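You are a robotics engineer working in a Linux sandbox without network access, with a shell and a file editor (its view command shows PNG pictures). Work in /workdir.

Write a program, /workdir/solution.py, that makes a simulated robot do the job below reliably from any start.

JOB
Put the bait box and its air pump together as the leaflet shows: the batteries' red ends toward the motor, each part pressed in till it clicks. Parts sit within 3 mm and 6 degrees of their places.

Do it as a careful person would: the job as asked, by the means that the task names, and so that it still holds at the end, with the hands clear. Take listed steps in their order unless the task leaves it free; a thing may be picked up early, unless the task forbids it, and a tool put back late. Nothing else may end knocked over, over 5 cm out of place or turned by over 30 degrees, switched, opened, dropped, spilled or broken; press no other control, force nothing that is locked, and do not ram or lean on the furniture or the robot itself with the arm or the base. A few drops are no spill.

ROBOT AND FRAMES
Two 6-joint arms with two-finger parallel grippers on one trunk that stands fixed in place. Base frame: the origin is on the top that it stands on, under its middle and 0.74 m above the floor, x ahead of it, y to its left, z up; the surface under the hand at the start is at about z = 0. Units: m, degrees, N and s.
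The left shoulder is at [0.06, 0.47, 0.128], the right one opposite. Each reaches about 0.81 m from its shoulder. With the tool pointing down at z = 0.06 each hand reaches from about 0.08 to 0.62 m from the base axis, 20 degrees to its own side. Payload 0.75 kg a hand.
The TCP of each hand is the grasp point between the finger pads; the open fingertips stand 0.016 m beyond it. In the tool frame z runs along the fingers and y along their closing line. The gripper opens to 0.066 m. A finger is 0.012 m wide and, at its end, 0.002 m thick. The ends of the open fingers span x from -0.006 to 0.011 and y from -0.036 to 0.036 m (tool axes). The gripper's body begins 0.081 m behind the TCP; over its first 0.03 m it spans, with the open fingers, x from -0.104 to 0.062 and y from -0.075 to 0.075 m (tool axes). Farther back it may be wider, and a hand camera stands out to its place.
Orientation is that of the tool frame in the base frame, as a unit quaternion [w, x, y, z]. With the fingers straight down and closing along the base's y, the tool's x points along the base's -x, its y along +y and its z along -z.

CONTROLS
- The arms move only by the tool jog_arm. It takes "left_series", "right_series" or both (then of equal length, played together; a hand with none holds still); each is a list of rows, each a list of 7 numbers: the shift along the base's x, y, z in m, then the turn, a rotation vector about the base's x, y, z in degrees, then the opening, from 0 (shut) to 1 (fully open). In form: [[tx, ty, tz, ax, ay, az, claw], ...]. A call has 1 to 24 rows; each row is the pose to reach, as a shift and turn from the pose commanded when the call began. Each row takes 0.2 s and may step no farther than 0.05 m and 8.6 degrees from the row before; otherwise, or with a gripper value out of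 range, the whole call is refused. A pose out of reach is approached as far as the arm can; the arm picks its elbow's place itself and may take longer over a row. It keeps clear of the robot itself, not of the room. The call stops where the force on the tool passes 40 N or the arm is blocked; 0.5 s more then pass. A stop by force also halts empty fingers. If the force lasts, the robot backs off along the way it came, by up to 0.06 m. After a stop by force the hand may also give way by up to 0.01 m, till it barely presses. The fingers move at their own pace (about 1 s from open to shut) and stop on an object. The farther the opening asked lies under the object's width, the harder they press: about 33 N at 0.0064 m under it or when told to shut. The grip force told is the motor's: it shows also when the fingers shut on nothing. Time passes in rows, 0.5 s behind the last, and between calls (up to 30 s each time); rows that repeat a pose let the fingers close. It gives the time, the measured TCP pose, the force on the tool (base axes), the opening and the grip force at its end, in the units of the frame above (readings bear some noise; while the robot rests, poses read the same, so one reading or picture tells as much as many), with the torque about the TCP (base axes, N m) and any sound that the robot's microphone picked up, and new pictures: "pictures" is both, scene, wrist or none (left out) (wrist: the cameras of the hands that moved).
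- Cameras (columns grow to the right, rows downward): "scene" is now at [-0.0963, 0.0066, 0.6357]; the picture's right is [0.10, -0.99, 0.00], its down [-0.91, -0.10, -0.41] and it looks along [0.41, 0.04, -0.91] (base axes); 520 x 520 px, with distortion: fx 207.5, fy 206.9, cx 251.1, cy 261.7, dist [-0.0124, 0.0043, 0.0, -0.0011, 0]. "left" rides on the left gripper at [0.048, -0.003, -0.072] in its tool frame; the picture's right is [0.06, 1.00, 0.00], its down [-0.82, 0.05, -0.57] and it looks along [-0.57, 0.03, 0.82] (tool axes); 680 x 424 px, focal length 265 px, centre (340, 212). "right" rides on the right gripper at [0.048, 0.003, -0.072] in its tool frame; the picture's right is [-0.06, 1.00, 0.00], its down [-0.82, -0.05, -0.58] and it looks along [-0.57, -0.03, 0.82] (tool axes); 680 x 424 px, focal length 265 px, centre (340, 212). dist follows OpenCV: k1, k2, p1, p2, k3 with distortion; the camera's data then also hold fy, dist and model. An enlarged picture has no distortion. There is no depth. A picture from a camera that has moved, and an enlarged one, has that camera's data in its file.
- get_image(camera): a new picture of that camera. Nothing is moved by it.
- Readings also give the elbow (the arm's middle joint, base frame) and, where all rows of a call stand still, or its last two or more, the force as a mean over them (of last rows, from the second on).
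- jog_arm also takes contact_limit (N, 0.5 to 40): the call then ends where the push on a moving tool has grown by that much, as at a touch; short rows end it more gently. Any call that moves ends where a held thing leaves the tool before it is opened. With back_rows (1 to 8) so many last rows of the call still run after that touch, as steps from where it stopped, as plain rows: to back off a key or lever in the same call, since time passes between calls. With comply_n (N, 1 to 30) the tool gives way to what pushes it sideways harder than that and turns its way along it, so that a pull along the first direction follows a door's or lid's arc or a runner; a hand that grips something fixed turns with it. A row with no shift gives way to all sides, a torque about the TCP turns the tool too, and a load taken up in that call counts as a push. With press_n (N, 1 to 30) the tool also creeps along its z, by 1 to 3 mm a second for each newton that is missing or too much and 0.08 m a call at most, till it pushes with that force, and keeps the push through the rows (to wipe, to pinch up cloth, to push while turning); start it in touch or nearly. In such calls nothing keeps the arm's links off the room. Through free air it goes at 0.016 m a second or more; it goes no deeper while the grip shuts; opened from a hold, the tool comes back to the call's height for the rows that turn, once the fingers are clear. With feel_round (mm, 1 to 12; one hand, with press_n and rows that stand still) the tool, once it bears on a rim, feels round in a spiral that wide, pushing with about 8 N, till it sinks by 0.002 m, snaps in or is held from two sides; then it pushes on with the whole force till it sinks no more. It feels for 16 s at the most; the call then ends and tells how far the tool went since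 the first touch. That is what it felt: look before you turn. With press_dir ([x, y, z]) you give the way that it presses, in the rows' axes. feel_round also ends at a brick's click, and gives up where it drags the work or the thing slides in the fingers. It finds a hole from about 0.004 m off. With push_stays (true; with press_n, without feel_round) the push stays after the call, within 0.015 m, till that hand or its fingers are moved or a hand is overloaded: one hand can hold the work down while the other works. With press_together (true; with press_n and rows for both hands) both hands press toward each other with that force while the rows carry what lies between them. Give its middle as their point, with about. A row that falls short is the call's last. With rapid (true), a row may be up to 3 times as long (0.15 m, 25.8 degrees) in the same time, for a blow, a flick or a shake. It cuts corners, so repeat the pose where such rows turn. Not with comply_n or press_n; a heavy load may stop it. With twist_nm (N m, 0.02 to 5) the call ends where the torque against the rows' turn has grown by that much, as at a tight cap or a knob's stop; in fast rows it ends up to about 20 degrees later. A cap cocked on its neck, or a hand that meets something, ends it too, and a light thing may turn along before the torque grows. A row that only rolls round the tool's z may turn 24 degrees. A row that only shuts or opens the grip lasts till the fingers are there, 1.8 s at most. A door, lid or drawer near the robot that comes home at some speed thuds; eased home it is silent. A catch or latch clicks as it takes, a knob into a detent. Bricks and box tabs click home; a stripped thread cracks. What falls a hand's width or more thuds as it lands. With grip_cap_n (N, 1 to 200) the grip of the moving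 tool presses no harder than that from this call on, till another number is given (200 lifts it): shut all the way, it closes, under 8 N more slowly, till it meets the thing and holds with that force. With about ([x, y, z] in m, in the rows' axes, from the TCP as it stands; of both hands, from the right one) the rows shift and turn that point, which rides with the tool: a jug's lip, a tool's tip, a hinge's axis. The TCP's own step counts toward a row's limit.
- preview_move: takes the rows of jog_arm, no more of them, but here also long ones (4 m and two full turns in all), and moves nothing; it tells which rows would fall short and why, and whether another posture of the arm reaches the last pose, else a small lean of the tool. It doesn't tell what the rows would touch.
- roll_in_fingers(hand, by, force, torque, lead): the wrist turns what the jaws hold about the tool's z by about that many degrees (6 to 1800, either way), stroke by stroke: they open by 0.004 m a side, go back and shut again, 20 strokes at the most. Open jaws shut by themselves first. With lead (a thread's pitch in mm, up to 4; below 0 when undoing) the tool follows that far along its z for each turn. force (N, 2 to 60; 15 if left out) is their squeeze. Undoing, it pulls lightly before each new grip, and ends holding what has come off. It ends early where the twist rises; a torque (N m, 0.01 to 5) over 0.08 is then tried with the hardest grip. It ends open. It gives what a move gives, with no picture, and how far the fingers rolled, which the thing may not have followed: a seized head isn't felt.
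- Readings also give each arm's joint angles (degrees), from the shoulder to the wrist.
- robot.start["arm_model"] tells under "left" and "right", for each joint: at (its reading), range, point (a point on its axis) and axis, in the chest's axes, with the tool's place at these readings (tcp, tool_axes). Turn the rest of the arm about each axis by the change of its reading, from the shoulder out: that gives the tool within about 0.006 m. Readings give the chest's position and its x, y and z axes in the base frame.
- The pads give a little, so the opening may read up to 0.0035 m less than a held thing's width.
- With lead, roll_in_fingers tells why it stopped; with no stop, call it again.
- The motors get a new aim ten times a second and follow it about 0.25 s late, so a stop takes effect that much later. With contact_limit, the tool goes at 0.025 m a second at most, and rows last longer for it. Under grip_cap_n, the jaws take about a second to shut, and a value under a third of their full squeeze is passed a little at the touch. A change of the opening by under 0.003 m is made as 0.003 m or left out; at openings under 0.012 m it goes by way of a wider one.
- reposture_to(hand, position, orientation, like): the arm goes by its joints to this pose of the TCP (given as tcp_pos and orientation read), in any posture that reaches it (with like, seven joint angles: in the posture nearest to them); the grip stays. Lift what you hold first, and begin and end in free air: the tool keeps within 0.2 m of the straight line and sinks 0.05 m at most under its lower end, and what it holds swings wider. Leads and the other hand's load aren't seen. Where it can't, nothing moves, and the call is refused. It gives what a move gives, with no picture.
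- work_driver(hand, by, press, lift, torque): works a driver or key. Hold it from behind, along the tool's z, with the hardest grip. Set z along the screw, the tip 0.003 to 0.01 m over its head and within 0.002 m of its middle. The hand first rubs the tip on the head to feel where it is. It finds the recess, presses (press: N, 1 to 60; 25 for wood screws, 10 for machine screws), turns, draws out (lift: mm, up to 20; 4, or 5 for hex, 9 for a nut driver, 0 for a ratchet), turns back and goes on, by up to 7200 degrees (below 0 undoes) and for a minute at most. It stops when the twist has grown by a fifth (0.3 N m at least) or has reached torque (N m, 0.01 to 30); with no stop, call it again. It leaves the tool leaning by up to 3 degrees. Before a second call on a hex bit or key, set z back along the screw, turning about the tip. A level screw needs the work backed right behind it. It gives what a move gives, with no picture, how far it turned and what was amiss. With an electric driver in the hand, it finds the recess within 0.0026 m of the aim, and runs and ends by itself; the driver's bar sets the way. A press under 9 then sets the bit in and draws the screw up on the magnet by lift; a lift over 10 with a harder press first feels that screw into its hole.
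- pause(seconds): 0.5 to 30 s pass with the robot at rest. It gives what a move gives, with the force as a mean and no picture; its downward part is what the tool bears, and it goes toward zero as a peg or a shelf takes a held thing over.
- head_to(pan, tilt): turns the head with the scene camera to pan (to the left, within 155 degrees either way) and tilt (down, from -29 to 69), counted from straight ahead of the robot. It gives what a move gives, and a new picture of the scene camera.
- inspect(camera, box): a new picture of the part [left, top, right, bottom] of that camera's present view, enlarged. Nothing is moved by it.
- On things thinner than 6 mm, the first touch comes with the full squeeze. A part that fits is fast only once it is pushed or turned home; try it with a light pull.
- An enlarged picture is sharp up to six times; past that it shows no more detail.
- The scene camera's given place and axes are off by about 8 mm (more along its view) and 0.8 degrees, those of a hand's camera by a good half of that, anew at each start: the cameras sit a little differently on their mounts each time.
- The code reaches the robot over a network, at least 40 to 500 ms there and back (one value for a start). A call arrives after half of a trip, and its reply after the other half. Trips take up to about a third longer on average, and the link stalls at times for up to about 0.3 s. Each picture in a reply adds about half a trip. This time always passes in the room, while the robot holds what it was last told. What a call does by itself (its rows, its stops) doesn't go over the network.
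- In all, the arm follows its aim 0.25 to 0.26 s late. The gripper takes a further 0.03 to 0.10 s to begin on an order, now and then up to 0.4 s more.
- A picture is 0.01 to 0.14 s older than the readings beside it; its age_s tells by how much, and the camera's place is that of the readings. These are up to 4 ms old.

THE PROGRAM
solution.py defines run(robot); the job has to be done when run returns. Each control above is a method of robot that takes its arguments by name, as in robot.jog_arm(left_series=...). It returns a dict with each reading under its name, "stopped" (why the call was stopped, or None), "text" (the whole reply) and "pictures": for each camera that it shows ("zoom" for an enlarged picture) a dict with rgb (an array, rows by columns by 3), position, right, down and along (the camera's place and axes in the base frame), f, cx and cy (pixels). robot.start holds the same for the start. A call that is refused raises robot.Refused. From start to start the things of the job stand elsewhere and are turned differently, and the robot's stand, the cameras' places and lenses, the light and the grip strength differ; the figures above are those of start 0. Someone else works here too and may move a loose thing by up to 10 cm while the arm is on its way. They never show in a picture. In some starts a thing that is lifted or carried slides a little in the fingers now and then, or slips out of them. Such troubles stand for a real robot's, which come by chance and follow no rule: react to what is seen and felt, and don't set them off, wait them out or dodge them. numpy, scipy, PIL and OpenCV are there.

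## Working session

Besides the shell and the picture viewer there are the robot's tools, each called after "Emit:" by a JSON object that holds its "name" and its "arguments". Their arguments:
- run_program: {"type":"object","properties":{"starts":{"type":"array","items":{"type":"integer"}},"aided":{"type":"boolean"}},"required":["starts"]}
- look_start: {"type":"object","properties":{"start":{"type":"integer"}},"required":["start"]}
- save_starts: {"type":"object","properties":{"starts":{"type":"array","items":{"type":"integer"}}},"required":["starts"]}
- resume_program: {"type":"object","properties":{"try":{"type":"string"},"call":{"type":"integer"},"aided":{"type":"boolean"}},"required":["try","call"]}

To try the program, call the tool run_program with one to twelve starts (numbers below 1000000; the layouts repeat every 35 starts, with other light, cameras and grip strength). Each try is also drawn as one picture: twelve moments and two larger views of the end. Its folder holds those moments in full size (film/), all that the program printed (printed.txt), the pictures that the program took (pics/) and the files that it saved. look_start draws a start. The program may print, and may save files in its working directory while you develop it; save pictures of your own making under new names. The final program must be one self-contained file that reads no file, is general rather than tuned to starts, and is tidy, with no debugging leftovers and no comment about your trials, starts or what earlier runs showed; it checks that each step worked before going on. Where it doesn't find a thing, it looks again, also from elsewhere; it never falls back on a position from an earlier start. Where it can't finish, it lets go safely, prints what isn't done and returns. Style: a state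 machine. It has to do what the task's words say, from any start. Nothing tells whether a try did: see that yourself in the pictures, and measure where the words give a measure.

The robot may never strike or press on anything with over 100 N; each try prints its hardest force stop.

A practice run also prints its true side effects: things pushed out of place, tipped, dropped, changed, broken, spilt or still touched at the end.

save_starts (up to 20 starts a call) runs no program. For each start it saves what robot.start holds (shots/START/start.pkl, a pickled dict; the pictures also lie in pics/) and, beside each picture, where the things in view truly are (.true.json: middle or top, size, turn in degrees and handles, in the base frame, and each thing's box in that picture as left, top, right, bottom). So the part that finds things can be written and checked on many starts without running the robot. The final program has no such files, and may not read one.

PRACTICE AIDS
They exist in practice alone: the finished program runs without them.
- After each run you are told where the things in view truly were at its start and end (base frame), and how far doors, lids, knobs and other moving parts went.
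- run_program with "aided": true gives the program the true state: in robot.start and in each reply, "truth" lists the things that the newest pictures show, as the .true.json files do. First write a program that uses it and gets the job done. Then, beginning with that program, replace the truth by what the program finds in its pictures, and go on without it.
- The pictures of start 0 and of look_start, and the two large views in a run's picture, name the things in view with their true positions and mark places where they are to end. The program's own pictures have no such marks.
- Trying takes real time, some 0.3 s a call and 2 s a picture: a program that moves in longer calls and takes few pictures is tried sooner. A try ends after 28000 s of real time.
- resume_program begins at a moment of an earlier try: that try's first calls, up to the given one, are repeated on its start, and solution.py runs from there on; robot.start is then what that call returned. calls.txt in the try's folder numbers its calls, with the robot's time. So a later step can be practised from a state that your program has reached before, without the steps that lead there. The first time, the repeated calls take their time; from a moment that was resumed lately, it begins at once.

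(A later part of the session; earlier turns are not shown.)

```bash
cd /workdir && ls && wc -l src/*.py && cat mk.sh && cat ex/t42.py
```

```text
ex
lay.py
mk.sh
mont.py
pics
runs
shots
solution.py
src
src_bak_018
start0
v
   83 src/a_geom.py
  165 src/b_shape.py
   63 src/c_parts.py
  246 src/d_vision.py
  151 src/e_kin.py
  228 src/f_arm.py
  274 src/g_plan.py
  179 src/h_find.py
  188 src/i_cell.py
  408 src/j_job.py
 1985 total
#!/bin/bash
# usage: mk.sh [extra files]  -> solution.py from src plus extras
cat src/*.py "$@" > solution.py && python3 -c "import ast;ast.parse(open('solution.py').read())" && wc -l solution.py
exec(open('/workdir/ex/plan3.py').read().split("if sys.argv[0]")[0])
for s in map(int,sys.argv[1:]):
    job=setup(s); cell=job.cell; row,ok=play(job); print('%2d'%s,ok,' '.join(r for r in row if r[:3] in('pip','box')),end=' || '); rs=np.random.default_rng(s); out=[]
    for k in range(5):
        while True:
            R=[*RESTS['pipe'],pose((0,0,.14),turn(np.pi*Y)),None,None][k]
            if R is None:
                R=pose(axes=turn(np.r_[rs.normal(size=2)*.35,0]))@RESTS['pipe'][k%2]; R=shifted(R,-cell.pipe.body.at(R).corners()[:,2].min()*Z)
            c=cell.stand.frame[:3,3]+(cell.box.frame[:3,3]-cell.stand.frame[:3,3])*rs.uniform(0,.6)
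            f=pose(c*[1,1,0]+np.r_[rs.normal(size=2)*0.05,0],turn(rs.uniform(0,6.28)*Z))@R
            if clearance(cell.pipe.body.at(f).shell()[None],0,cell.bodies(cell.pipe),table=False)[0]>0.003: break
        cell.pipe.put(None,f,spread(0,0)); cell.pipe.seated=False
        row,ok=play(job); out.append(('' if ok else 'FAIL(%d,%d) '%tuple(carry(f,(0,.02,.1))[:2]/MM))+' '.join(r[3:] for r in row[:4]))
    print(' | '.join(out),flush=True)
```

```bash
cd /workdir && cat src/g_plan.py
```

```text
# ---------------------------------------------------------------- holds and seats, in mm

PAD = np.array([3, 0, 8]) * MM
STAND_OFF = pose(-0.07 * Z)
LEANS = (0, 15, -15, 30, -30, 42, -42)
HAND_POINTS = Body('hand', HAND).shell(0.02)


def hand_balls(*openings):
    """Centres and radii of balls that cover the hand with its fingers at these openings, in the tool's frame."""
    fingers = np.vstack([Finger(side, opening).shell() for side in (1, -1) for opening in openings])
    return np.vstack([np.c_[fingers, np.zeros(len(fingers))], np.c_[HAND_POINTS, np.full(len(HAND_POINTS), 0.006)]])


@dataclass(eq=False)
class Hold:
    """The tool's pose in a part's frame, the width between the fingers, and how far they open to come and go."""
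    frame: np.ndarray
    width: float
    opening: float
    lift: float = 0.045
    toll: float = 0.0

    def __post_init__(self):
        self.balls = hand_balls(self.width, self.opening)


def holds(pad, closing, width, leans=LEANS, towards=-Z, spare=20, **rest):
    """Holds with the pads at a point, leaned about the closing line, with the hand either way round."""
    result = []
    for lean, side in itertools.product(leans, (1, -1)):
        fingers = turn(lean * DEG * closing) @ towards
        axes = np.c_[np.cross(side * closing, fingers), side * closing, fingers]
        frame = pose(np.array(pad) * MM - axes @ PAD, axes)
        result.append(Hold(frame, width * MM, min((width + spare) * MM, OPEN), **rest))
    return result


def presses(x, y, z, yaws=range(0, 180, 30), opening=0):
    """Holds with the fingertips on a spot."""
    return [hold for yaw in yaws for hold in holds((x, y, z + 8), turn(yaw * DEG * Z) @ Y, opening, LEANS[:3], spare=0)]


def seats(x, y, z, yaws=(0,)):
    return np.array([pose(np.array([x, y, z]) * MM, turn(yaw * DEG * Z)) for yaw in yaws])


HOLDS = {
    'box': holds((0, 66, 70), Y, 8) + holds((0, -66, 70), Y, 8),
    'lid': holds((10, -14, 26), X, 12),
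    'pump': holds((54, 0, 28), Y, 40) + holds((61, 11, 41), X, 42, (-33, -39, -45, -51, -57))
            + holds((48, 8, 22), Z, 44, (0, 20, -20), towards=-Y),
    'battery': holds((0, 0, 0), Y, 26) + holds((0, 0, 0), X, 50, toll=0.5),
    'cover': holds((0, 0, 20), Y, 40),
    'pipe': holds((0, 58, 132), X, 14, lift=0.08)
            + [hold for side in (1, -1) for hold in (
                *holds((3 * side, 0, 96), side * Y, 6, (35, 45, 55, 90, 125, 135, 145), lift=0.08, toll=2),
                *holds((3 * side, 15, 133), Z, 14, (0, 20, -20, 45, -45), towards=-side * X, toll=1))],
    'plug': [hold for yaw in range(0, 180, 30) for hold in holds((0, 0, 22), turn(yaw * DEG * Z) @ X, 21.5, LEANS[:5])],
}
PRESSES = {'lid': presses(10, -6, 38), 'pump': presses(3, 0, 10), 'battery': presses(0, 0, 12.4, [0], opening=8),
           'cover': presses(0, 0, 33.5), 'pipe': presses(0, 66, 140), 'plug': presses(0, 0, 29)}
SEATS = {
    'lid': ('box', [seats(0, 0, 78, (0, 180))]),
    'pump': ('lid', [seats(0, 38, 14)]),
    'battery': ('pump', [seats(5.5, 0, 23), seats(-49.5, 0, 23)]),
    'cover': ('pump', [seats(-22, 0, 10, (0, 180))]),
    'pipe': ('pump', [seats(61, -66, -68)]),
    'plug': ('lid', [seats(-52, -26, 6, range(0, 360, 30))]),
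}
IN_STAND = pose(0.0088 * Z, turn(-3 * DEG * X))
RESTS = {'pump': [pose(), pose(0.02 * Z, turn(90 * DEG * X))], 'battery': [pose(0.013 * Z)],
         'pipe': [pose((-0.08 * side, 0, 0.008), turn(side * 90 * DEG * Y)) for side in (1, -1)]}
RELAY, HOPELESS = 2.0, 50.0
SHRUG = np.array([0, -1, 0, 0, 1, 0]) * DEG
LOW_THINGS = Body('low things', [block(OTHER, (-100, 800), (-600, 600), (-40, 40))])
RELAY_GRID = np.arange(0.12, 0.46, 0.05), np.arange(-0.33, 0.34, 0.055), range(0, 360, 30)
SITE_GRID = np.arange(0.15, 0.33, 0.025), np.arange(-0.15, 0.11, 0.025), range(0, 180, 15)


# ---------------------------------------------------------------- planning

def clearance(points, radii, bodies, table=True, ample=0.04):
    """The least gap, up to an ample one, that balls round the points of each row leave to the table and the bodies."""
    flat, reach = points.reshape(-1, 3), ample + np.max(radii)
    x, y, z = flat.T.copy()
    gaps = z.copy() if table else np.full(len(flat), reach)
    for body in bodies:
        low, high = body.corners().min(0) - reach, body.corners().max(0) + reach
        near = np.nonzero((x > low[0]) & (x < high[0]) & (y > low[1]) & (y < high[1]) & (z < high[2]))[0]
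        if len(near):
            gaps[near] = np.minimum(gaps[near], body.distance(flat[near]))
    return np.minimum((gaps.reshape(points.shape[:-1]) - radii).min(-1), ample)


def arm_clearance(arm, tools, balls, bodies):
    """The gap that the forearm, and balls that ride on the tool, leave at each tool pose."""
    elbows, wrists = arm.kinematics.forearm(tools)
    forearm = np.stack([elbows + share * (wrists - elbows) for share in np.linspace(0.4, 1, 5)], -2)
    return np.minimum(clearance(carry(tools, balls[..., :3]), balls[..., 3], bodies), clearance(forearm, 0.045, bodies))


def strain(arm, tools):
    """How awkward these tool poses are for an arm; infinite where it can't take them."""
    angles, spare = arm.kinematics.solve(tools)
    low, high = arm.kinematics.limits.T
    room = np.minimum(angles - low, high - angles) / DEG - (5, 5, 0, 14, 9, 14)
    lean = np.arccos(np.clip(-tools[..., 2, 2], -1, 1)) / DEG
    cost = (lean / 35) ** 2 + (np.maximum(0.07 - spare, 0) / 0.035) ** 2 + (angles[..., 3] / (70 * DEG)) ** 2
    cost += (np.maximum(1 - room / 12, 0) ** 2).sum(-1) + (np.maximum(40 - angles[..., 4] / DEG, 0) / 15) ** 2
    for frame, toll in arm.shunned:
        near = (norm(tools[..., :3, 3] - frame[:3, 3]) < 0.03) & ((tools[..., :3, :3] * frame[:3, :3]).sum((-1, -2)) > 2.95)
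        cost += np.where(near, toll, 0)
    able = (spare > 0.012) & (room > 0).all(-1) & (angles[..., 4] > 15 * DEG) & (np.abs(angles[..., 3]) < 100 * DEG)
    return np.where(able & (lean < 62) & (np.abs(tools[..., 2, 1]) < 0.35), cost, np.inf)


def effort(arms, choices, frames, bodies=()):
    """The cost of taking or setting down a part, indexed by arm, by the part's pose and by hold.

    It covers the hand in touch, standing off and lifted, and how near it comes to any bodies given.
    """
    tools = np.array(frames)[:, None] @ np.array([hold.frame for hold in choices])
    stations = np.array([tools, tools @ STAND_OFF, np.array([pose(hold.lift * Z) for hold in choices]) @ tools])
    costs = np.array([strain(arm, stations).max(0) for arm in arms]) + [hold.toll for hold in choices]
    for arm, table in zip(arms, costs) if bodies else ():
        able = np.nonzero(np.isfinite(table))
        if len(able[0]):
            balls = np.array([hold.balls for hold in choices])[able[1]]
            gaps = arm_clearance(arm, stations[:, able[0], able[1]], balls, bodies).min(0)
            table[able] += np.where(gaps > 0.001, (np.maximum(0.012 - gaps, 0) / 0.008) ** 2, np.inf)
    return costs


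@dataclass
class Transfer:
    """One arm carries a part to a goal in one hold."""
    cost: float = np.inf
    arm: Arm = None
    hold: Hold = None
    goal: np.ndarray = None


def cheapest(arms, choices, costs, goals):
    a, g, h = np.unravel_index(costs.argmin(), costs.shape)
    return Transfer(costs[a, g, h], arms[a], choices[h], goals[g]) if np.isfinite(costs.min()) else Transfer()


def free_places(name, bodies, xs, ys, yaws):
    """Resting poses of a part on a grid that leave a gap to all bodies, and a cost for narrow gaps."""
    frames = np.array([pose((x, y, 0), turn(yaw * DEG * Z)) @ rest
                       for x, y, yaw, rest in itertools.product(xs, ys, yaws, RESTS.get(name, [pose()]))]).reshape(-1, 4, 4)
    shell = Body(name, SHAPES[name]).shell(0.03)
    gaps = clearance(carry(frames, shell), 0, bodies, table=False, ample=0.06)
    return frames[gaps > 0.015], ((0.06 - gaps[gaps > 0.015]) / 0.025) ** 2


def next_transfer(arms, name, source, goals, bodies):
    """The transfer that brings a part to one of its goals or, if that is easier, to a place on the way."""
    take, put = (effort(arms, HOLDS[name], frames, bodies) for frames in ([source], goals))
    best = cheapest(arms, HOLDS[name], take + put, goals)
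    if best.cost < take.min() + put.min() + RELAY + 1:
        return best
    places, tolls = free_places(name, bodies, *RELAY_GRID)
    if not len(places):
        return best
    there, finish = effort(arms, HOLDS[name], places), put.min(1, keepdims=True)
    remaining = (there + finish).min((0, 2)) + tolls + RELAY
    finish = np.minimum(finish, (there + remaining[:, None]).min(1, keepdims=True) + 2 * RELAY)
    costs = (there + take).min((0, 2)) + (there + finish).min((0, 2)) + tolls + RELAY
    for tried, k in enumerate(np.argsort(costs)[:80]):
        if costs[k] >= best.cost or (tried > 20 and best.arm):
            break
        stop = effort(arms, HOLDS[name], places[k:k + 1], bodies)
        relay = cheapest(arms, HOLDS[name], take + stop + (stop + finish).min() + tolls[k] + RELAY, places[k:k + 1])
        best = min(best, relay, key=lambda transfer: transfer.cost)
    return best


def seats_on(lids, name, slot=0):
    """The poses that a part may end in, for each pose that the lid may end in."""
    if name == 'lid':
        return lids[:, None]
    parent, slots = SEATS[name]
    return seats_on(lids, parent)[:, :1] @ slots[slot]


def outlook(arms, lids, parts):
    """For each pose that the lid might end in, a rough cost of bringing the parts there."""
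    total = np.zeros(len(lids))
    for part in parts:
        choices, goals = HOLDS[part.name], np.swapaxes(seats_on(lids, part.name), 0, 1)[:2]
        take = effort(arms, choices, [part.frame])
        put = np.min([effort(arms, choices, frames) for frames in goals], 0)
        by_relay = np.inf if part.name == 'pipe' else put.min((0, 2)) + RELAY + 2
        total += np.minimum(np.minimum((take + put).min((0, 2)), by_relay), HOPELESS)
        if part.name not in ('lid', 'pipe'):
            grip = carry(part.frame, choices[0].frame[:3, 3])
            local = np.einsum('kji,kj->ki', lids[:, :3, :3], grip - lids[:, :3, 3])
            total += (np.maximum(0.11 - SHAPES['box'][0].distance(local * (1, 1, 0)), 0) / 0.035) ** 2
    return total


def rehearsal(arms, lid, parts, others):
    """The full cost of bringing the parts, in their order, to a lid that ends at this pose."""
    built, total = [Body('box', SHAPES['box'], shifted(lid, -lid[2, 3] * Z))], 0
    for k, part in enumerate(parts):
        goals = seats_on(lid[None], part.name, sum(body.name == part.name for body in built))[0]
        total += min(next_transfer(arms, part.name, part.frame, goals, [*others, *built, *parts[k + 1:]]).cost, HOPELESS)
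        built.append(part.at(goals[0]))
    return total


def best_site(arms, box, parts, others, movable):
    """Where the box should stand for the work: a transfer, which has no arm if it can stay, and the lid's seat."""
    bodies = [*parts, *others]
    places, tolls = free_places('box', bodies, *SITE_GRID)
    places, tolls = np.concatenate([[box], places]), np.r_[0, tolls + 5 + 4 * norm(places[:, :3, 3] - box[:3, 3])]
    lid_seats = SEATS['lid'][1][0]
    costs = np.array([tolls + outlook(arms, places @ seat, parts) for seat in lid_seats])
    take = effort(arms, HOLDS['box'], [box], bodies)
    tried = []
    for side, k in zip(*np.unravel_index(np.argsort(costs, axis=None), costs.shape)):
        lid, transfer = places[k] @ lid_seats[side], Transfer(0, goal=box)
        if len(tried) > 7 or any(cost < costs[side, k] + 12 for cost, *_ in tried):
            break
        if k and (not movable or any(norm(difference(lid, other) * AS_LENGTH) < 0.05 for *_, other in tried)):
            continue
        if k:
            goals = places[k] @ seats(0, 0, 0, (0, 180))
            transfer = cheapest(arms, HOLDS['box'], take + effort(arms, HOLDS['box'], goals, bodies), goals)
        if transfer.cost < 5:
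            tried.append((tolls[k] + rehearsal(arms, lid, parts, others), transfer, lid))
    _, transfer, lid = min(tried, key=lambda trial: trial[0])
    return transfer, inverse(transfer.goal) @ lid


def spaced(arm, corners):
    """Postures along straight lines in joint space, about one row of a jog apart."""
    postures = []
    for first, last in zip(corners, corners[1:]):
        tools = [arm.links_at(first + share * (last - first))[-1] for share in np.linspace(0, 1, 9)]
        steps = np.array([difference(after, before) for before, after in zip(tools, tools[1:])])
        count = int(8 * max(norm(steps[:, :3]).max() / 0.03, norm(steps[:, 3:]).max() / (6.5 * DEG)) + 0.98)
        postures += [first + (last - first) * (k + 1) / count for k in range(count)]
    return postures or [corners[-1]]


def route(arm, goal, bodies):
    """Postures that bring the tool to the goal, lifting from the shoulder as far as it takes to keep clear."""
    balls = hand_balls(arm.read('grip_width'))
    if arm.load:
        balls = np.vstack([balls, np.pad(arm.load.body.at(arm.load.place).shell(), ((0, 0), (0, 1)))])

    def gaps(tools):
        return np.array([arm_clearance(arm, np.array(tools), balls, group) for group in (bodies, [LOW_THINGS])]).T

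    ends, end_gaps = (arm.angles, arm.posture_for(goal)), gaps([arm.tool.frame, goal])
    low, high = arm.kinematics.limits.T
    best, best_slack = None, -np.inf
    for lifts in sorted(itertools.product((0, 8, 18, 32), repeat=2), key=sum):
        above = [np.clip(end + lift * SHRUG, np.minimum(low + 0.1, end), np.maximum(high - 0.1, end))
                 for end, lift in zip(ends, lifts)]
        postures = spaced(arm, [ends[0], *above, ends[1]])
        ramp = 0.005 * np.arange(len(postures))[:, None]
        need = np.minimum(0.03, np.minimum(end_gaps[0] + ramp, end_gaps[1] + ramp[::-1]))
        slack = (gaps([arm.links_at(angles)[-1] for angles in postures]) - need).min()
        if slack > best_slack:
            best, best_slack = postures, slack
        if slack > -0.002:
            break
    return best
```

```bash
cd /workdir && cat src/j_job.py
```

```text
# ---------------------------------------------------------------- the job as a state machine

State = Enum('State', 'SURVEY CHOOSE SEARCH TAKE CARRY SET_DOWN INSERT PUSH CHECK PRESS RECOVER FINISH DONE')

# The narrow passages on a part's way in: the height over its seat to aim from, and the height to feed it down to.
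PASSAGES = {'lid': [(11, 2)], 'pump': [(8, 1)], 'battery': [(24, 14)], 'cover': [(38, 28), (24, 14)],
            'pipe': [(75, 58), (16, 5)], 'plug': [(12, 3)]}
THROUGH = 2.5 * MM
# How far over its seat a part may stand, and how far it may lean, when only the click is wanting.
PROUD = {'lid': (4, 5), 'pump': (3, 5), 'battery': (9, 5), 'cover': (4, 5), 'pipe': (6, 9), 'plug': (4, 5)}
# Along x and y and about z: how far a seat may be from where it is seen, and the play that a part has in it.
BIAS, WINDOW = np.array([1.2 * MM, 1.2 * MM, 0.6 * DEG]), np.array([1 * MM, 1 * MM, 1 * DEG])
GENTLE, FIRM = 6, 34
CATCHES_PER_HOLD = 7
# How often a state may be tried for one part before the job is given up.
PATIENCE = {State.SEARCH: 8, State.CHOOSE: 30, State.TAKE: 16, State.INSERT: 50, State.PRESS: 8}


def misfit(part, frame):
    """How a part stands to a frame, in that frame's axes: the shift of its pivot, and its turn."""
    relative = inverse(frame) @ part.frame
    rotation = turn_vector(relative[:3, :3]) * {'battery': 1 - X, 'plug': 1 - Z}.get(part.name, 1)
    return carry(relative, part.pivot) - part.pivot, rotation


def best_dodge(catches):
    """The offset from the seat as seen that is likeliest to let a part in, given the offsets at which it has caught."""
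    biases = np.random.default_rng(len(catches)).normal(size=(1000, 3)) * BIAS

    def chances(offsets):
        return np.exp(-0.5 * norm((np.array(offsets)[:, None] - biases) / WINDOW) ** 2)

    return biases[(chances(biases) @ (1 - 0.9 * chances(catches)).prod(0)).argmax()]


class Job:
    """Each state is a method that does one piece of the work, checks it and names the next state."""

    def __init__(self, robot):
        self.cell = Cell(robot)
        self.rig = self.cell.rig
        self.visits, self.trouble = Counter(), None
        self.part = self.arm = self.hold = self.goal = self.lid_seat = None
        self.box_moves, self.presses, self.mishaps, self.clicks, self.catches = 0, 0, 0, 0, []

    def run(self):
        state = State.SURVEY
        while state is not State.DONE and self.mishaps < 12:
            self.visits[state] += 1
            if state in PATIENCE and any(self.visits[tried] > limit for tried, limit in PATIENCE.items()):
                state = State.FINISH
            try:
                state = getattr(self, state.name.lower())()
            except (Trouble, np.linalg.LinAlgError) as trouble:
                self.trouble, self.mishaps, state = trouble, self.mishaps + 1, State.RECOVER
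        left = [part.name for name in SEATS for part in self.cell.named(name) if not part.seated]
        print(f'Not clicked in: {", ".join(left)}. Last trouble: {self.trouble}.' if left else 'All parts are clicked in.')

    # ------------------------------------------------------------ what the states share

    @property
    def parent(self):
        return self.cell.named(SEATS[self.part.name][0])[0]

    @property
    def target(self):
        """Where the part in work is to go: its seat as that now stands, or a place on the table."""
        return self.goal if self.part.seat is None else self.parent.frame @ self.part.seat

    @property
    def height(self):
        return misfit(self.part, self.target)[0][2]

    @property
    def real_hold(self):
        return replace(self.hold, frame=inverse(self.part.place))

    def over_target(self, rise):
        """The tool's pose that holds the part so high over its target, and aside of where it has caught."""
        x, y, yaw = best_dodge(self.catches) if self.catches else (0, 0, 0)
        aside = pose(self.part.pivot + (x, y, 0), turn(yaw * Z)) @ pose(-self.part.pivot)
        return shifted(self.target @ aside, rise * Z) @ inverse(self.part.place)

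    def lose(self, part):
        part.put(None, part.frame, ANYWHERE)
        part.found, part.seated = False, False

    def watch(self, *others):
        """Measure the held part and what is to take it; tells if that is where it was thought to be."""
        cell = self.cell
        for _ in range(2):
            verdicts = cell.look(self.arm, self.part, *others)
            if not verdicts[self.part]:
                raise Trouble(f'the {self.part.name} is not seen in the hand')
            seen = verdicts[self.parent], verdicts[cell.marker(cell.box)]
            if True in seen or False not in seen:
                return True
            cell.box.loosen(16 * JOSTLED)
            others = [cell.box]
        return False

    def feed(self, rise, force, beyond):
        clicked = self.arm.sink(self.over_target(rise), force, beyond)
        self.cell.box.loosen(JOSTLED)
        self.part.loosen(SLIDING)
        if clicked:
            self.part.put(self.arm.tool, self.target, LET_GO)
        else:
            self.watch()
        return clicked

    def in_mouth(self):
        (shift, rotation), (height, lean) = misfit(self.part, self.target), PROUD[self.part.name]
        return norm(shift[:2]) < 3 * MM and shift[2] < height * MM and norm(rotation) < lean * DEG

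    def note_catch(self):
        """Keep in mind where the part has caught on an edge; after many catches, give up this hold."""
        shift, rotation = misfit(self.part, self.target)
        self.catches.append((*shift[:2], rotation[2]))
        self.trouble = f'the {self.part.name} caught on an edge'
        if len(self.catches) >= CATCHES_PER_HOLD:
            self.arm.shunned.append((self.target @ self.hold.frame, 3))
            raise Trouble(self.trouble)

    def draw_back(self, above=None):
        """Raise the part till all of it is over a passage, by default the last one."""
        above = above or PASSAGES[self.part.name][-1][0] * MM
        rise = max(above - self.height, 0) + 0.004 + 0.06 * norm(misfit(self.part, self.target)[1][:2])
        self.arm.move(shifted(self.arm.tool.frame, rise * Z), pace=0.005)
        self.part.loosen(SLIDING)

    def let_go(self, parent):
        arm, part = self.arm, self.part
        part.put(parent, part.frame, LET_GO)
        arm.load = None
        arm.grip(self.hold.width + 0.012)
        arm.move(arm.tool.frame @ STAND_OFF)
        arm.grip(OPEN)

    def lift_clear(self):
        """Raise the load straight up till it is clear of everything."""
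        arm, rises = self.arm, np.arange(0, 0.11, 0.01)
        gaps = clearance(arm.load.body.shell() + rises[:, None, None] * Z, 0, self.cell.bodies(arm.load), ample=0.02)
        arm.move(shifted(arm.tool.frame, rises[gaps.argmax()] * Z), pace=0.008)

    def aim_at_table(self):
        """Make the nearest place where the hand can lay the part down its target."""
        arm, part, held, bodies = self.arm, self.part, [self.real_hold], self.cell.bodies(self.part)
        places, tolls = free_places(part.name, bodies, *RELAY_GRID)
        costs = effort([arm], held, places).ravel() + tolls + 5 * norm(places[:, :3, 3] - part.frame[:3, 3])
        nearest = np.argsort(costs)[:40]
        costs = costs[nearest] + effort([arm], held, places[nearest], bodies).ravel()
        if np.isinf(costs.min(initial=np.inf)):
            raise Trouble(f'there is no place to lay the {part.name} down')
        part.seat, self.goal, self.catches = None, places[nearest[costs.argmin()]], []

    def free_seats(self, part):
        """The seats that a part may go to; one that already lies in a seat keeps it."""
        if part.parent or part is self.cell.lid:
            return [part.seat if part.parent else self.lid_seat]
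        taken = [other.seat[:3, 3] for other in self.cell.named(part.name) if other.seated]
        return [seat for slot in SEATS[part.name][1] for seat in slot if all(norm(seat[:3, 3] - spot) > MM for spot in taken)]

    def begin(self, part, transfer, seat):
        self.part, self.arm, self.hold, self.goal = part, transfer.arm, transfer.hold, transfer.goal
        part.seat, self.catches, self.presses, self.mishaps, self.clicks = seat, [], 0, 0, self.rig.clicks
        return State.TAKE

    # ------------------------------------------------------------ the states

    def survey(self):
        """Find everything, and learn the errors of the arms and the cameras."""
        self.cell.make_way()
        self.rig.turn_head(0, 58)
        self.cell.leaflet.put(None, find_leaflet(self.rig.overview), spread(0, 0))
        self.cell.leaflet.found = True
        self.cell.scan()
        for arm in self.rig.arms:
            self.cell.calibrate(arm)
        return State.SEARCH if self.cell.missing() else State.CHOOSE

    def search(self):
        """Look for what is missing: from where the hand is, from above with the arms away, then from elsewhere."""
        cell = self.cell
        for arm in cell.abroad:
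            cell.discover(self.rig.hand_view(arm))
        if cell.missing():
            cell.make_way()
            cell.scan()
        for arm in self.rig.arms:
            for view in cell.tour(arm, STATIONS + LOOKOUTS) if cell.missing() and not arm.load else ():
                cell.study(view)
                cell.discover(view)
                if not cell.missing():
                    break
        if cell.missing():
            self.trouble = f'the {cell.missing()[0].name} is not found'
        return State.CARRY if self.arm and self.arm.load else State.CHOOSE

    def choose(self):
        """Pick the next part in the leaflet's order, and the arm, the hold and the goal for it."""
        cell, box, arms = self.cell, self.cell.box, self.rig.arms
        name = next((name for name in SEATS if not all(part.seated for part in cell.named(name))), None)
        if name is None:
            return State.FINISH
        for thing in cell.parts:
            marker = cell.marker(thing)
            if not thing.parent and thing.found and marker.doubted and cell.study(cell.overhead(thing))[marker] is False:
                thing.found = False
                return State.SEARCH
        parts = [part for part in cell.named(name) if not part.seated and part.root.found]
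        if not parts or not box.found:
            return State.SEARCH
        if name == 'lid':
            loose = [part.body for kind in SEATS for part in cell.named(kind) if part.found]
            transfer, self.lid_seat = best_site(arms, box.frame, loose, cell.bodies(*cell.parts), self.box_moves < 2)
            if transfer.arm and not cell.lid.parent:
                self.box_moves += 1
                return self.begin(box, transfer, None)
        parts = [part for part in parts if part.parent] or parts
        seats = self.free_seats(parts[0])
        goals = [cell.named(SEATS[name][0])[0].frame @ seat for seat in seats]
        options = {part: next_transfer(arms, name, part.frame, goals, cell.bodies(part)) for part in parts}
        part, transfer = min(options.items(), key=lambda option: option[1].cost)
        if not transfer.arm:
            self.trouble = f'no hand can bring the {name} to its place'
            return State.FINISH
        return self.begin(part, transfer, next((seat for seat, goal in zip(seats, goals) if goal is transfer.goal), None))

    def take(self):
        """Close in on the part under the hand camera's eye, grip it and lift it."""
        cell, arm, part, hold = self.cell, self.arm, self.part, self.hold
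        planned = part.frame

        def grasp(back=0.0):
            return part.frame @ hold.frame @ pose(-back * Z)

        def still_there():
            if cell.look(arm, part)[part] is False:
                self.lose(part)
            shift, rotation = misfit(part, planned)
            return part.root.found and norm(shift) < 0.02 and norm(rotation) < 15 * DEG

        cell.make_way(arm)
        cell.travel(arm, grasp(0.07), then=grasp())
        if not still_there():
            return State.CHOOSE
        arm.grip(hold.opening)
        arm.move(grasp(0.034))
        if not still_there():
            raise Trouble(f'the {part.name} has moved')
        arm.settle(grasp(0.02), sideways=1.5 * MM, angle=1 * DEG)
        arm.settle(grasp(), sideways=1 * MM, upright=1.5 * MM, angle=1 * DEG)
        arm.grip(0)
        if abs(arm.read('grip_width') - hold.width) > min(0.005, 0.7 * hold.width):
            arm.shunned.append((grasp(), 2))
            part.doubted = True
            raise Trouble(f'the fingers missed the {part.name}')
        if cell.stand.parent is part:
            cell.stand.put(None, cell.stand.frame, spread(0, 0))
            cell.stand.found = True
        in_seat = part.parent and part.seat is not None
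        part.put(arm.tool, part.frame, GRIPPED)
        arm.load = part
        if in_seat:
            self.draw_back()
            return State.INSERT
        upward = part.frame[:3, 2] if part is cell.pipe and part.frame[2, 2] > 0.9 else Z
        arm.move(shifted(arm.tool.frame, hold.lift * upward), pace=0.01)
        part.loosen(SLIDING)
        cell.look(arm, part)
        return State.CARRY

    def carry(self):
        """Bring the part over its target; if the hold it really has won't do there, over a free place instead."""
        cell, arm, part = self.cell, self.arm, self.part
        if part.seat is not None and not cell.box.found:
            return State.SEARCH
        if (self.mishaps > 1 or len(self.catches) >= CATCHES_PER_HOLD
                or np.isinf(effort([arm], [self.real_hold], [self.target], cell.bodies(part)).min())):
            self.aim_at_table()
        cell.make_way(arm)
        cell.travel(arm, self.over_target(self.hold.lift + 0.015), then=self.over_target(0))
        if part.seat is None:
            return State.SET_DOWN
        cell.box.found = self.watch(cell.box)
        return State.INSERT if cell.box.found else State.SEARCH

    def set_down(self):
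        """Lower the part till the table bears it; by feel alone if it can't be seen in the hand."""
        cell, arm, part = self.cell, self.arm, self.part
        seen = self.mishaps < 3 and cell.look(arm, part)[part]
        if seen:
            arm.settle(self.over_target(0.008), sideways=1.5 * MM, angle=1 * DEG)
        if self.mishaps < 7:
            arm.sink(self.over_target(0), GENTLE, beyond=(6 if seen else 25) * MM)
        self.let_go(None)
        if not cell.look(arm, part)[part]:
            self.lose(part)
        return State.CHOOSE

    def insert(self):
        """Feed the part gently through the next narrow passage."""
        arm, part = self.arm, self.part
        ahead = [passage for passage in np.array(PASSAGES[part.name]) * MM if self.height > passage[1] + THROUGH]
        if not ahead:
            return State.PUSH
        above, through = ahead[0]
        arm.settle(self.over_target(np.clip(self.height, above, above + 0.008)), sideways=1 * MM)
        if not self.watch(self.cell.box):
            raise Trouble('the box is not where it was')
        arm.settle(self.over_target(above), sideways=0.5 * MM)
        if self.feed(through, GENTLE, 0):
            self.let_go(self.parent)
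            return State.CHECK
        if self.height > through + THROUGH or norm(misfit(part, self.target)[1][:2]) > 4.5 * DEG:
            self.note_catch()
            self.draw_back(above)
        return State.INSERT

    def push(self):
        """Push the part home in the grip, unless that would twist it; let go once it is in its seat's mouth."""
        part = self.part
        twists = part is self.cell.pipe and norm(self.hold.frame[:2, 3] - part.pivot[:2]) > 0.03
        if not (self.feed(0, GENTLE if twists else FIRM, 6 * MM) or self.in_mouth()):
            self.note_catch()
            self.draw_back()
            return State.INSERT
        self.let_go(self.parent)
        return State.CHECK

    def check(self):
        """Judge the part that was let go: it has to have clicked, and to be seen in its place."""
        cell, part = self.cell, self.part
        if cell.look(self.arm, part, cell.box)[part] is False:
            self.lose(part)
            return State.CHOOSE
        shift, rotation = misfit(part, self.target)
        if self.rig.clicks > self.clicks and norm(shift) < 3 * MM and norm(rotation) < 6 * DEG:
            part.seated, self.visits = True, Counter()
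            return State.CHOOSE
        self.trouble = f'the {part.name} did not click in'
        return State.PRESS if self.in_mouth() and self.presses < 2 else State.CHOOSE

    def press(self):
        """Push the part home with the fingertips, which bear more than a grip does."""
        cell, part, arms, choices = self.cell, self.part, self.rig.arms, PRESSES[self.part.name]
        self.presses += 1
        costs = effort(arms, choices, [self.target], cell.bodies(part))
        push = cheapest(arms, choices, costs + [[[arm is not self.arm]] for arm in arms], [self.target])
        if not push.arm:
            return State.CHOOSE
        arm = self.arm = push.arm

        def spot(rise):
            return shifted(self.target @ push.hold.frame, (self.height + rise) * Z)

        cell.make_way(arm)
        cell.travel(arm, spot(0.05), then=spot(0))
        if cell.look(arm, part)[part] is False:
            return State.CHECK
        arm.grip(push.hold.opening)
        arm.settle(spot(0.02), sideways=1.5 * MM)
        arm.settle(spot(0.006), sideways=1 * MM)
        arm.sink(spot(0), FIRM, beyond=0.01)
        arm.move(spot(0.06))
        arm.grip(OPEN)
        cell.box.loosen(JOSTLED)
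        part.loosen(LET_GO)
        return State.CHECK

    def recover(self):
        """Get the hand clear after a mishap, and find out what it still holds."""
        arm = self.arm
        if arm is None:
            return State.SURVEY
        if arm.load and abs(arm.read('grip_width') - self.hold.width) > min(0.008, 0.7 * self.hold.width):
            self.lose(arm.load)
            arm.load = None
        if arm.load and self.rig.clicks > self.clicks:
            self.let_go(self.parent)
            return State.CHECK
        if arm.load and self.mishaps > 4:
            self.part.seat, self.goal, self.catches = None, shifted(self.part.frame, -self.part.frame[2, 3] * Z), []
            return State.SET_DOWN
        if arm.load:
            self.lift_clear()
            return State.CARRY
        if arm.read('gripper_force') > 5:
            arm.grip(arm.read('grip_width') + 0.012)
        if arm.tool.frame[2, 3] < 0.2:
            arm.move(arm.tool.frame @ STAND_OFF)
        arm.grip(OPEN)
        return State.SEARCH if self.cell.missing() else State.CHOOSE

    def finish(self):
        """Lay down whatever is still held, and take the hands away."""
        if self.arm and self.arm.load:
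            self.aim_at_table()
            return State.CARRY
        self.cell.make_way()
        return State.DONE


def run(robot):
    Job(robot).run()
```

```bash
cd /workdir && cat src/a_geom.py src/b_shape.py src/c_parts.py
```

```text
"""Assemble the aerated bait box: lid, pump, batteries, cover, air pipe, hatch plug."""
import itertools
from collections import Counter
from contextlib import suppress
from dataclasses import dataclass, field, replace
from enum import Enum

import cv2
import numpy as np
from scipy.linalg import block_diag
from scipy.spatial.transform import Rotation

MM = 0.001
DEG = np.pi / 180
X, Y, Z = np.eye(3)


# ---------------------------------------------------------------- rigid motions

def turn(vector):
    """Rotation matrix of a rotation vector in radians."""
    return cv2.Rodrigues(np.asarray(vector, float))[0]


def turn_vector(matrix):
    return Rotation.from_matrix(matrix).as_rotvec()


def pose(position=(0, 0, 0), axes=None):
    result = np.eye(4)
    result[:3, 3] = position
    if axes is not None:
        result[:3, :3] = axes
    return result


def inverse(frame):
    return pose(-frame[:3, :3].T @ frame[:3, 3], frame[:3, :3].T)


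def carry(frame, points):
    """The points as a frame carries them, or as each of many frames does."""
    moved = np.asarray(points, float) @ np.swapaxes(frame[..., :3, :3], -1, -2)
    return moved + (frame[:3, 3] if frame.ndim == 2 else frame[..., None, :3, 3])


def shifted(frame, shift):
    return pose(frame[:3, 3] + shift, frame[:3, :3])


def nudged(frame, step):
    """The frame shifted by step[:3] and turned about its own origin by step[3:]."""
    return pose(frame[:3, 3] + step[:3], turn(step[3:]) @ frame[:3, :3])


def difference(frame, origin):
    """The step that nudges origin onto frame."""
    return np.r_[frame[:3, 3] - origin[:3, 3], turn_vector(frame[:3, :3] @ origin[:3, :3].T)]


def line(first, last, shift, angle):
    """Frames from after the first up to the last, no farther apart than a shift and an angle."""
    step = difference(last, first)
    count = int(max(norm(step[:3]) / shift, norm(step[3:]) / angle)) + 1
    return [nudged(first, step * (k + 1) / count) for k in range(count)]


def turned(frames, yaws=range(0, 360, 15)):
    """Each of the frames turned about the vertical by each of the angles, in degrees."""
    return [pose(axes=turn(yaw * DEG * Z)) @ frame for frame in frames for yaw in yaws]


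def norm(vector):
    return np.linalg.norm(vector, axis=-1)


def unit(vector):
    return vector / np.maximum(norm(vector), 1e-12)[..., None]


def spread(shift, rotation):
    """Covariance of a pose from its standard deviations along and about the axes."""
    return np.diag(np.r_[np.broadcast_to(shift, 3), np.broadcast_to(rotation, 3)] ** 2.0)

# ---------------------------------------------------------------- solids and their outlines

GREEN, YELLOW, RED, BLUE, PALE, DARK, WOOD, OTHER, ROBOT = range(9)
NOTHING = -1
VIVID = (GREEN, YELLOW, RED, BLUE)
ALONG_X, ALONG_Y = turn(90 * DEG * Y), turn(-90 * DEG * X)


def past_corner(first, second):
    """Signed distance from a square corner, given the distances beyond its two faces."""
    return np.hypot(np.maximum(first, 0), np.maximum(second, 0)) + np.minimum(np.maximum(first, second), 0)


class Solid:
    """An upright prism on a rounded rectangle, which covers boxes and cylinders; given in mm."""

    def __init__(self, colour, centre, size, corner=0.0, bevel=0.0, axes=None, holes=(), traced=True):
        self.colour, self.holes, self.traced = colour, holes, traced
        self.frame = pose(np.array(centre, float) * MM, axes)
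        self.half = np.array(size, float) * MM / 2
        self.bevel = bevel * MM
        self.corner = max(corner, bevel) * MM
        self.radius, self.corners = norm(self.half), self.shell(1)
        self.planes = self.bounding_planes()

    def bounding_planes(self):
        angles = np.arange(0, 360, 15 if self.corner > 5 * MM else 45 if self.corner > MM else 90) * DEG
        ring = np.c_[np.cos(angles), np.sin(angles), 0 * angles]
        normals = np.vstack([ring, Z, -Z] + ([unit(ring + Z), unit(ring - Z)] if self.bevel > MM else []))
        core = self.half - [self.corner, self.corner, self.bevel]
        reach = np.abs(normals) @ core + norm(normals[:, :2]) * (self.corner - self.bevel) + self.bevel
        normals = normals @ self.frame[:3, :3].T
        return normals, reach + normals @ self.frame[:3, 3]

    def span(self, eye, rays):
        """The distances at which rays from the eye enter and leave the solid's hull."""
        normals, reach = self.planes
        rate = rays @ normals.T
        rate[np.abs(rate) < 1e-9] = 1e-9
        meet = (reach - normals @ eye) / rate
        return np.where(rate < 0, meet, -np.inf).max(1), np.where(rate > 0, meet, np.inf).min(1)

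    def hit(self, eye, rays):
        """The distance along each ray to the solid's surface."""
        offset = self.frame[:3, 3] - eye
        near = offset @ offset - (rays @ offset) ** 2 < self.radius ** 2
        result = np.full(len(rays), np.inf)
        if near.any():
            enter, leave = self.span(eye, rays[near])
            for hole in self.holes:
                first, last = hole.span(eye, rays[near])
                enter = np.where((first <= enter) & (enter < last), last, enter)
            result[near] = np.where((enter < leave) & (enter > 0), enter, np.inf)
        return result

    def distance(self, points):
        """Signed distance of points from the solid's hull."""
        x, y, z = (np.abs(carry(inverse(self.frame), points)) - self.half).T
        return past_corner(past_corner(x + self.corner, y + self.corner) - self.corner, z)

    def shell(self, step):
        """Points spread over the faces of the solid's bounding box."""
        ticks = [np.linspace(-half, half, int(np.ceil(2 * half / step)) + 1) for half in self.half]
        grid = np.array(list(itertools.product(*ticks)))
        return carry(self.frame, grid[(np.abs(grid) > self.half - 1e-6).any(1)])

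    def profile(self, step):
        """Evenly spaced points round the rounded rectangle, with their outward normals."""
        core = self.half[:2] - self.corner
        points, normals = [], []
        for k, signs in enumerate([(1, 1), (-1, 1), (-1, -1), (1, -1)]):
            centre, before = core * signs, core * (signs[1], -signs[0])
            count = int(round(norm(centre - before) / step))
            share = (np.arange(count)[:, None] + 0.5) / max(count, 1)
            facing = np.array([np.cos(k * np.pi / 2), np.sin(k * np.pi / 2)])
            points.append(before + share * (centre - before) + self.corner * facing)
            normals.append(np.tile(facing, (count, 1)))
            count = int(round(self.corner * np.pi / 2 / step))
            angles = (k + (np.arange(count) + 0.5) / max(count, 1)) * np.pi / 2
            normals.append(np.c_[np.cos(angles), np.sin(angles)])
            points.append(centre + self.corner * normals[-1])
        points, normals = np.vstack(points), np.vstack(normals)
        return np.c_[points, 0 * points[:, 0]], np.c_[normals, 0 * points[:, 0]]

    def outline(self, eye, step, hollow=False):
        """Points of the silhouette seen from the eye, with the normals that point off the material."""
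        eye = carry(inverse(self.frame), eye)
        rim, side = self.profile(step)
        side = -side if hollow else side
        points, normals = [], []
        for cap in (Z, -Z):
            spine = rim - self.bevel * side + cap * (self.half[2] - self.bevel)
            sight = eye - spine
            to_side, to_cap = (sight * side).sum(1), sight @ cap
            edge = to_side * to_cap < 0
            normals.append(unit(np.abs(to_cap[edge, None]) * side[edge] + np.abs(to_side[edge, None]) * cap))
            points.append(spine[edge] + self.bevel * normals[-1])
        count = 0 if hollow else int(round(2 * (self.half[2] - self.bevel) / step))
        heights = ((np.arange(count) + 0.5) / max(count, 1) * 2 - 1) * (self.half[2] - self.bevel)
        for signs, way in itertools.product(itertools.product((1, -1), repeat=2), (1, -1)):
            centre = (self.half[:2] - self.corner) * signs
            sight = eye[:2] - centre
            if count and norm(sight) > self.corner:
                angle = np.arctan2(sight[1], sight[0]) + way * np.arccos(self.corner / norm(sight))
                normal = np.array([np.cos(angle), np.sin(angle), 0])
                if (normal[:2] * signs >= 0).all():
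                    points.append(np.r_[centre, 0] + self.corner * normal + heights[:, None] * Z)
                    normals.append(np.tile(normal, (count, 1)))
        return carry(self.frame, np.vstack(points)), np.vstack(normals) @ self.frame[:3, :3].T


def block(colour, xs, ys, zs, **rest):
    spans = np.array([xs, ys, zs], float)
    return Solid(colour, spans.mean(1), np.abs(spans[:, 1] - spans[:, 0]), **rest)


def post(colour, x, y, zs, diameter, **rest):
    return Solid(colour, (x, y, np.mean(zs)), (diameter, diameter, zs[1] - zs[0]), diameter / 2, **rest)


def roller(colour, xs, diameter, **rest):
    return Solid(colour, (np.mean(xs), 0, 0), (diameter, diameter, xs[1] - xs[0]), diameter / 2, axes=ALONG_X, **rest)


@dataclass(eq=False)
class Body:
    """A shape, which is a list of solids, at a pose."""
    name: str
    solids: list
    frame: np.ndarray = field(default_factory=pose)

    def at(self, frame):
        return Body(self.name, self.solids, frame)

    def outline(self, eye, step):
        eye = carry(inverse(self.frame), eye)
        pieces = [(*piece.outline(eye, step, piece is not solid), solid.colour)
                  for solid in self.solids if solid.traced for piece in (solid, *solid.holes) if piece.traced]
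        points, normals = (np.vstack([piece[k] for piece in pieces]) for k in (0, 1))
        colours = np.concatenate([np.full(len(piece[0]), piece[2]) for piece in pieces])
        return carry(self.frame, points), normals @ self.frame[:3, :3].T, colours

    def distance(self, points):
        local = carry(inverse(self.frame), points)
        return np.min([solid.distance(local) for solid in self.solids], axis=0)

    def corners(self):
        return carry(self.frame, np.vstack([solid.corners for solid in self.solids]))

    def shell(self, step=0.014):
        return carry(self.frame, np.vstack([solid.shell(step) for solid in self.solids]))


def cast(bodies, eye, rays):
    """Distance and colour of what each ray from the eye meets first."""
    depth, colour = np.full(len(rays), np.inf), np.full(len(rays), NOTHING)
    for body in bodies:
        origin, local = carry(inverse(body.frame), eye), rays @ body.frame[:3, :3]
        for solid in body.solids:
            hit = solid.hit(origin, local)
            colour[hit < depth] = solid.colour
            depth = np.minimum(depth, hit)
    return depth, colour


# ---------------------------------------------------------------- the parts, in mm

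def cradle(x, wings):
    """A black end wall of a battery bay with its low side walls."""
    return [block(DARK, (x - 1.5, x + 1.5), (-16, 16), (10, 30)),
            *(block(DARK, np.add(wings, x), (side * 13.6, side * 16), (10, 24)) for side in (1, -1))]


SHAPES = {
    'box': [block(PALE, (-100, 100), (-70, 70), (0, 84), corner=14, bevel=4)],
    'lid': [block(GREEN, (-101, 101), (-71, 71), (7, 14), corner=13,
                  holes=(post(GREEN, -52, -26, (6.99, 14.01), 45), post(GREEN, 61, -28, (6.99, 14.01), 23))),
            block(GREEN, (4, 16), (-40, 2), (11, 38), bevel=3)],
    'pump': [block(YELLOW, (-82, 82), (-20, 20), (0, 10), bevel=2),
             block(YELLOW, (40, 82), (-20, 20), (10, 44), bevel=4),
             post(OTHER, 61, 0, (44, 55), 6, traced=False),
             *cradle(-77, (0, 9.5)), *cradle(-22, (-9.5, 9.5)), *cradle(33, (-9.5, 0))],
    'battery': [roller(OTHER, (-25, -23.4), 25), roller(BLUE, (-23.4, 10.6), 26), roller(RED, (10.6, 21.7), 26),
                roller(OTHER, (21.7, 23), 25), roller(OTHER, (23, 25), 7, traced=False)],
    'cover': [block(DARK, (-60, 60), (-20, 20), (0, 33.5), bevel=0.8)],
    'plug': [post(RED, 0, 0, (0, 8), 42, bevel=0.6), post(RED, 0, 0, (8, 11), 54, bevel=0.6),
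             post(RED, 0, 0, (11, 29), 21.5, bevel=0.6)],
    'pipe': [block(PALE, (-7, 7), (-7, 73), (126, 140), bevel=3), post(PALE, 0, 66, (112, 126), 14),
             post(PALE, 0, 0, (29, 126), 6), post(OTHER, 0, 0, (24, 29), 9, traced=False), post(BLUE, 0, 0, (0, 24), 16)],
    'stand': [block(WOOD, (-120, 20), (-45, 45), (0, 14)), block(WOOD, (-20, 20), (-20, 20), (0, 50))],
    'leaflet': [Solid(PALE, (0, 70, 133), (420, 4, 302), axes=turn(-28 * DEG * X))],
}

HAND = [block(ROBOT, (-22, 26), (-75, 75), (-112, -76)), block(ROBOT, (-104, -22), (-22, 22), (-135, -81)),
        block(ROBOT, (26, 62), (-10, 10), (-92, -62)), block(ROBOT, (-32, 32), (-32, 32), (-215, -112))]
FIXTURES = [Body('pole', [post(ROBOT, 0, 0, (0, 50), 100), Solid(ROBOT, (-85, 0, 210), (64, 64, 440), axes=turn(-22 * DEG * Y))]),
            *(Body('mount', [post(ROBOT, 45, y, (0, 12), 240), post(ROBOT, 60, y, (12, 170), 200)]) for y in (470, -470))]


class Finger:
    """The outline that one fingertip shows to its own hand's camera."""
    traced, holes, colour = True, (), DARK
    CORNERS = np.array([[-17.8, 4.5, -30], [-1.4, 0, 16], [8.4, 0, 16], [8.4, 1.9, 16], [14.7, 14.5, -14]]) * MM
    HULLS = (np.array([[-1.4, 0, 16], [8.4, 0, 16], [-1.4, 2, 16], [8.4, 2, 16], [-26, 6, -52], [-26, 26, -52],
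                       [21, 5, -40], [21, 25, -40]]) * MM,
             np.array([[x, y, z] for x, z in ((20, -37), (27, -47), (30, -54), (27, -61), (10, -60))
                       for y in (5, 26.5)]) * MM)

    def __init__(self, side, opening):
        self.corners, *self.hulls = [(points + opening / 2 * Y) * (1, side, 1) for points in (self.CORNERS, *self.HULLS)]

    def outline(self, eye, step, hollow=False):
        points, normals = [], []
        for first, last in (self.corners[:2], self.corners[1:3], self.corners[3:]):
            share = np.linspace(0.08, 0.92, int(norm(last - first) / step))[:, None]
            points.append(first + share * (last - first))
            normal = unit(np.cross(last - first, points[-1] - eye))
            normals.append(normal * np.sign(normal @ (first - self.corners.mean(0)))[:, None])
        return np.vstack(points), np.vstack(normals)

    def hit(self, eye, rays):
        return np.full(len(rays), np.inf)

    def shell(self):
        tip, root = self.hulls[0][:4], self.hulls[0][[4, 6, 5, 7]]
        return np.vstack([tip + share * (root - tip) for share in np.linspace(0, 1.2, 10)])
```

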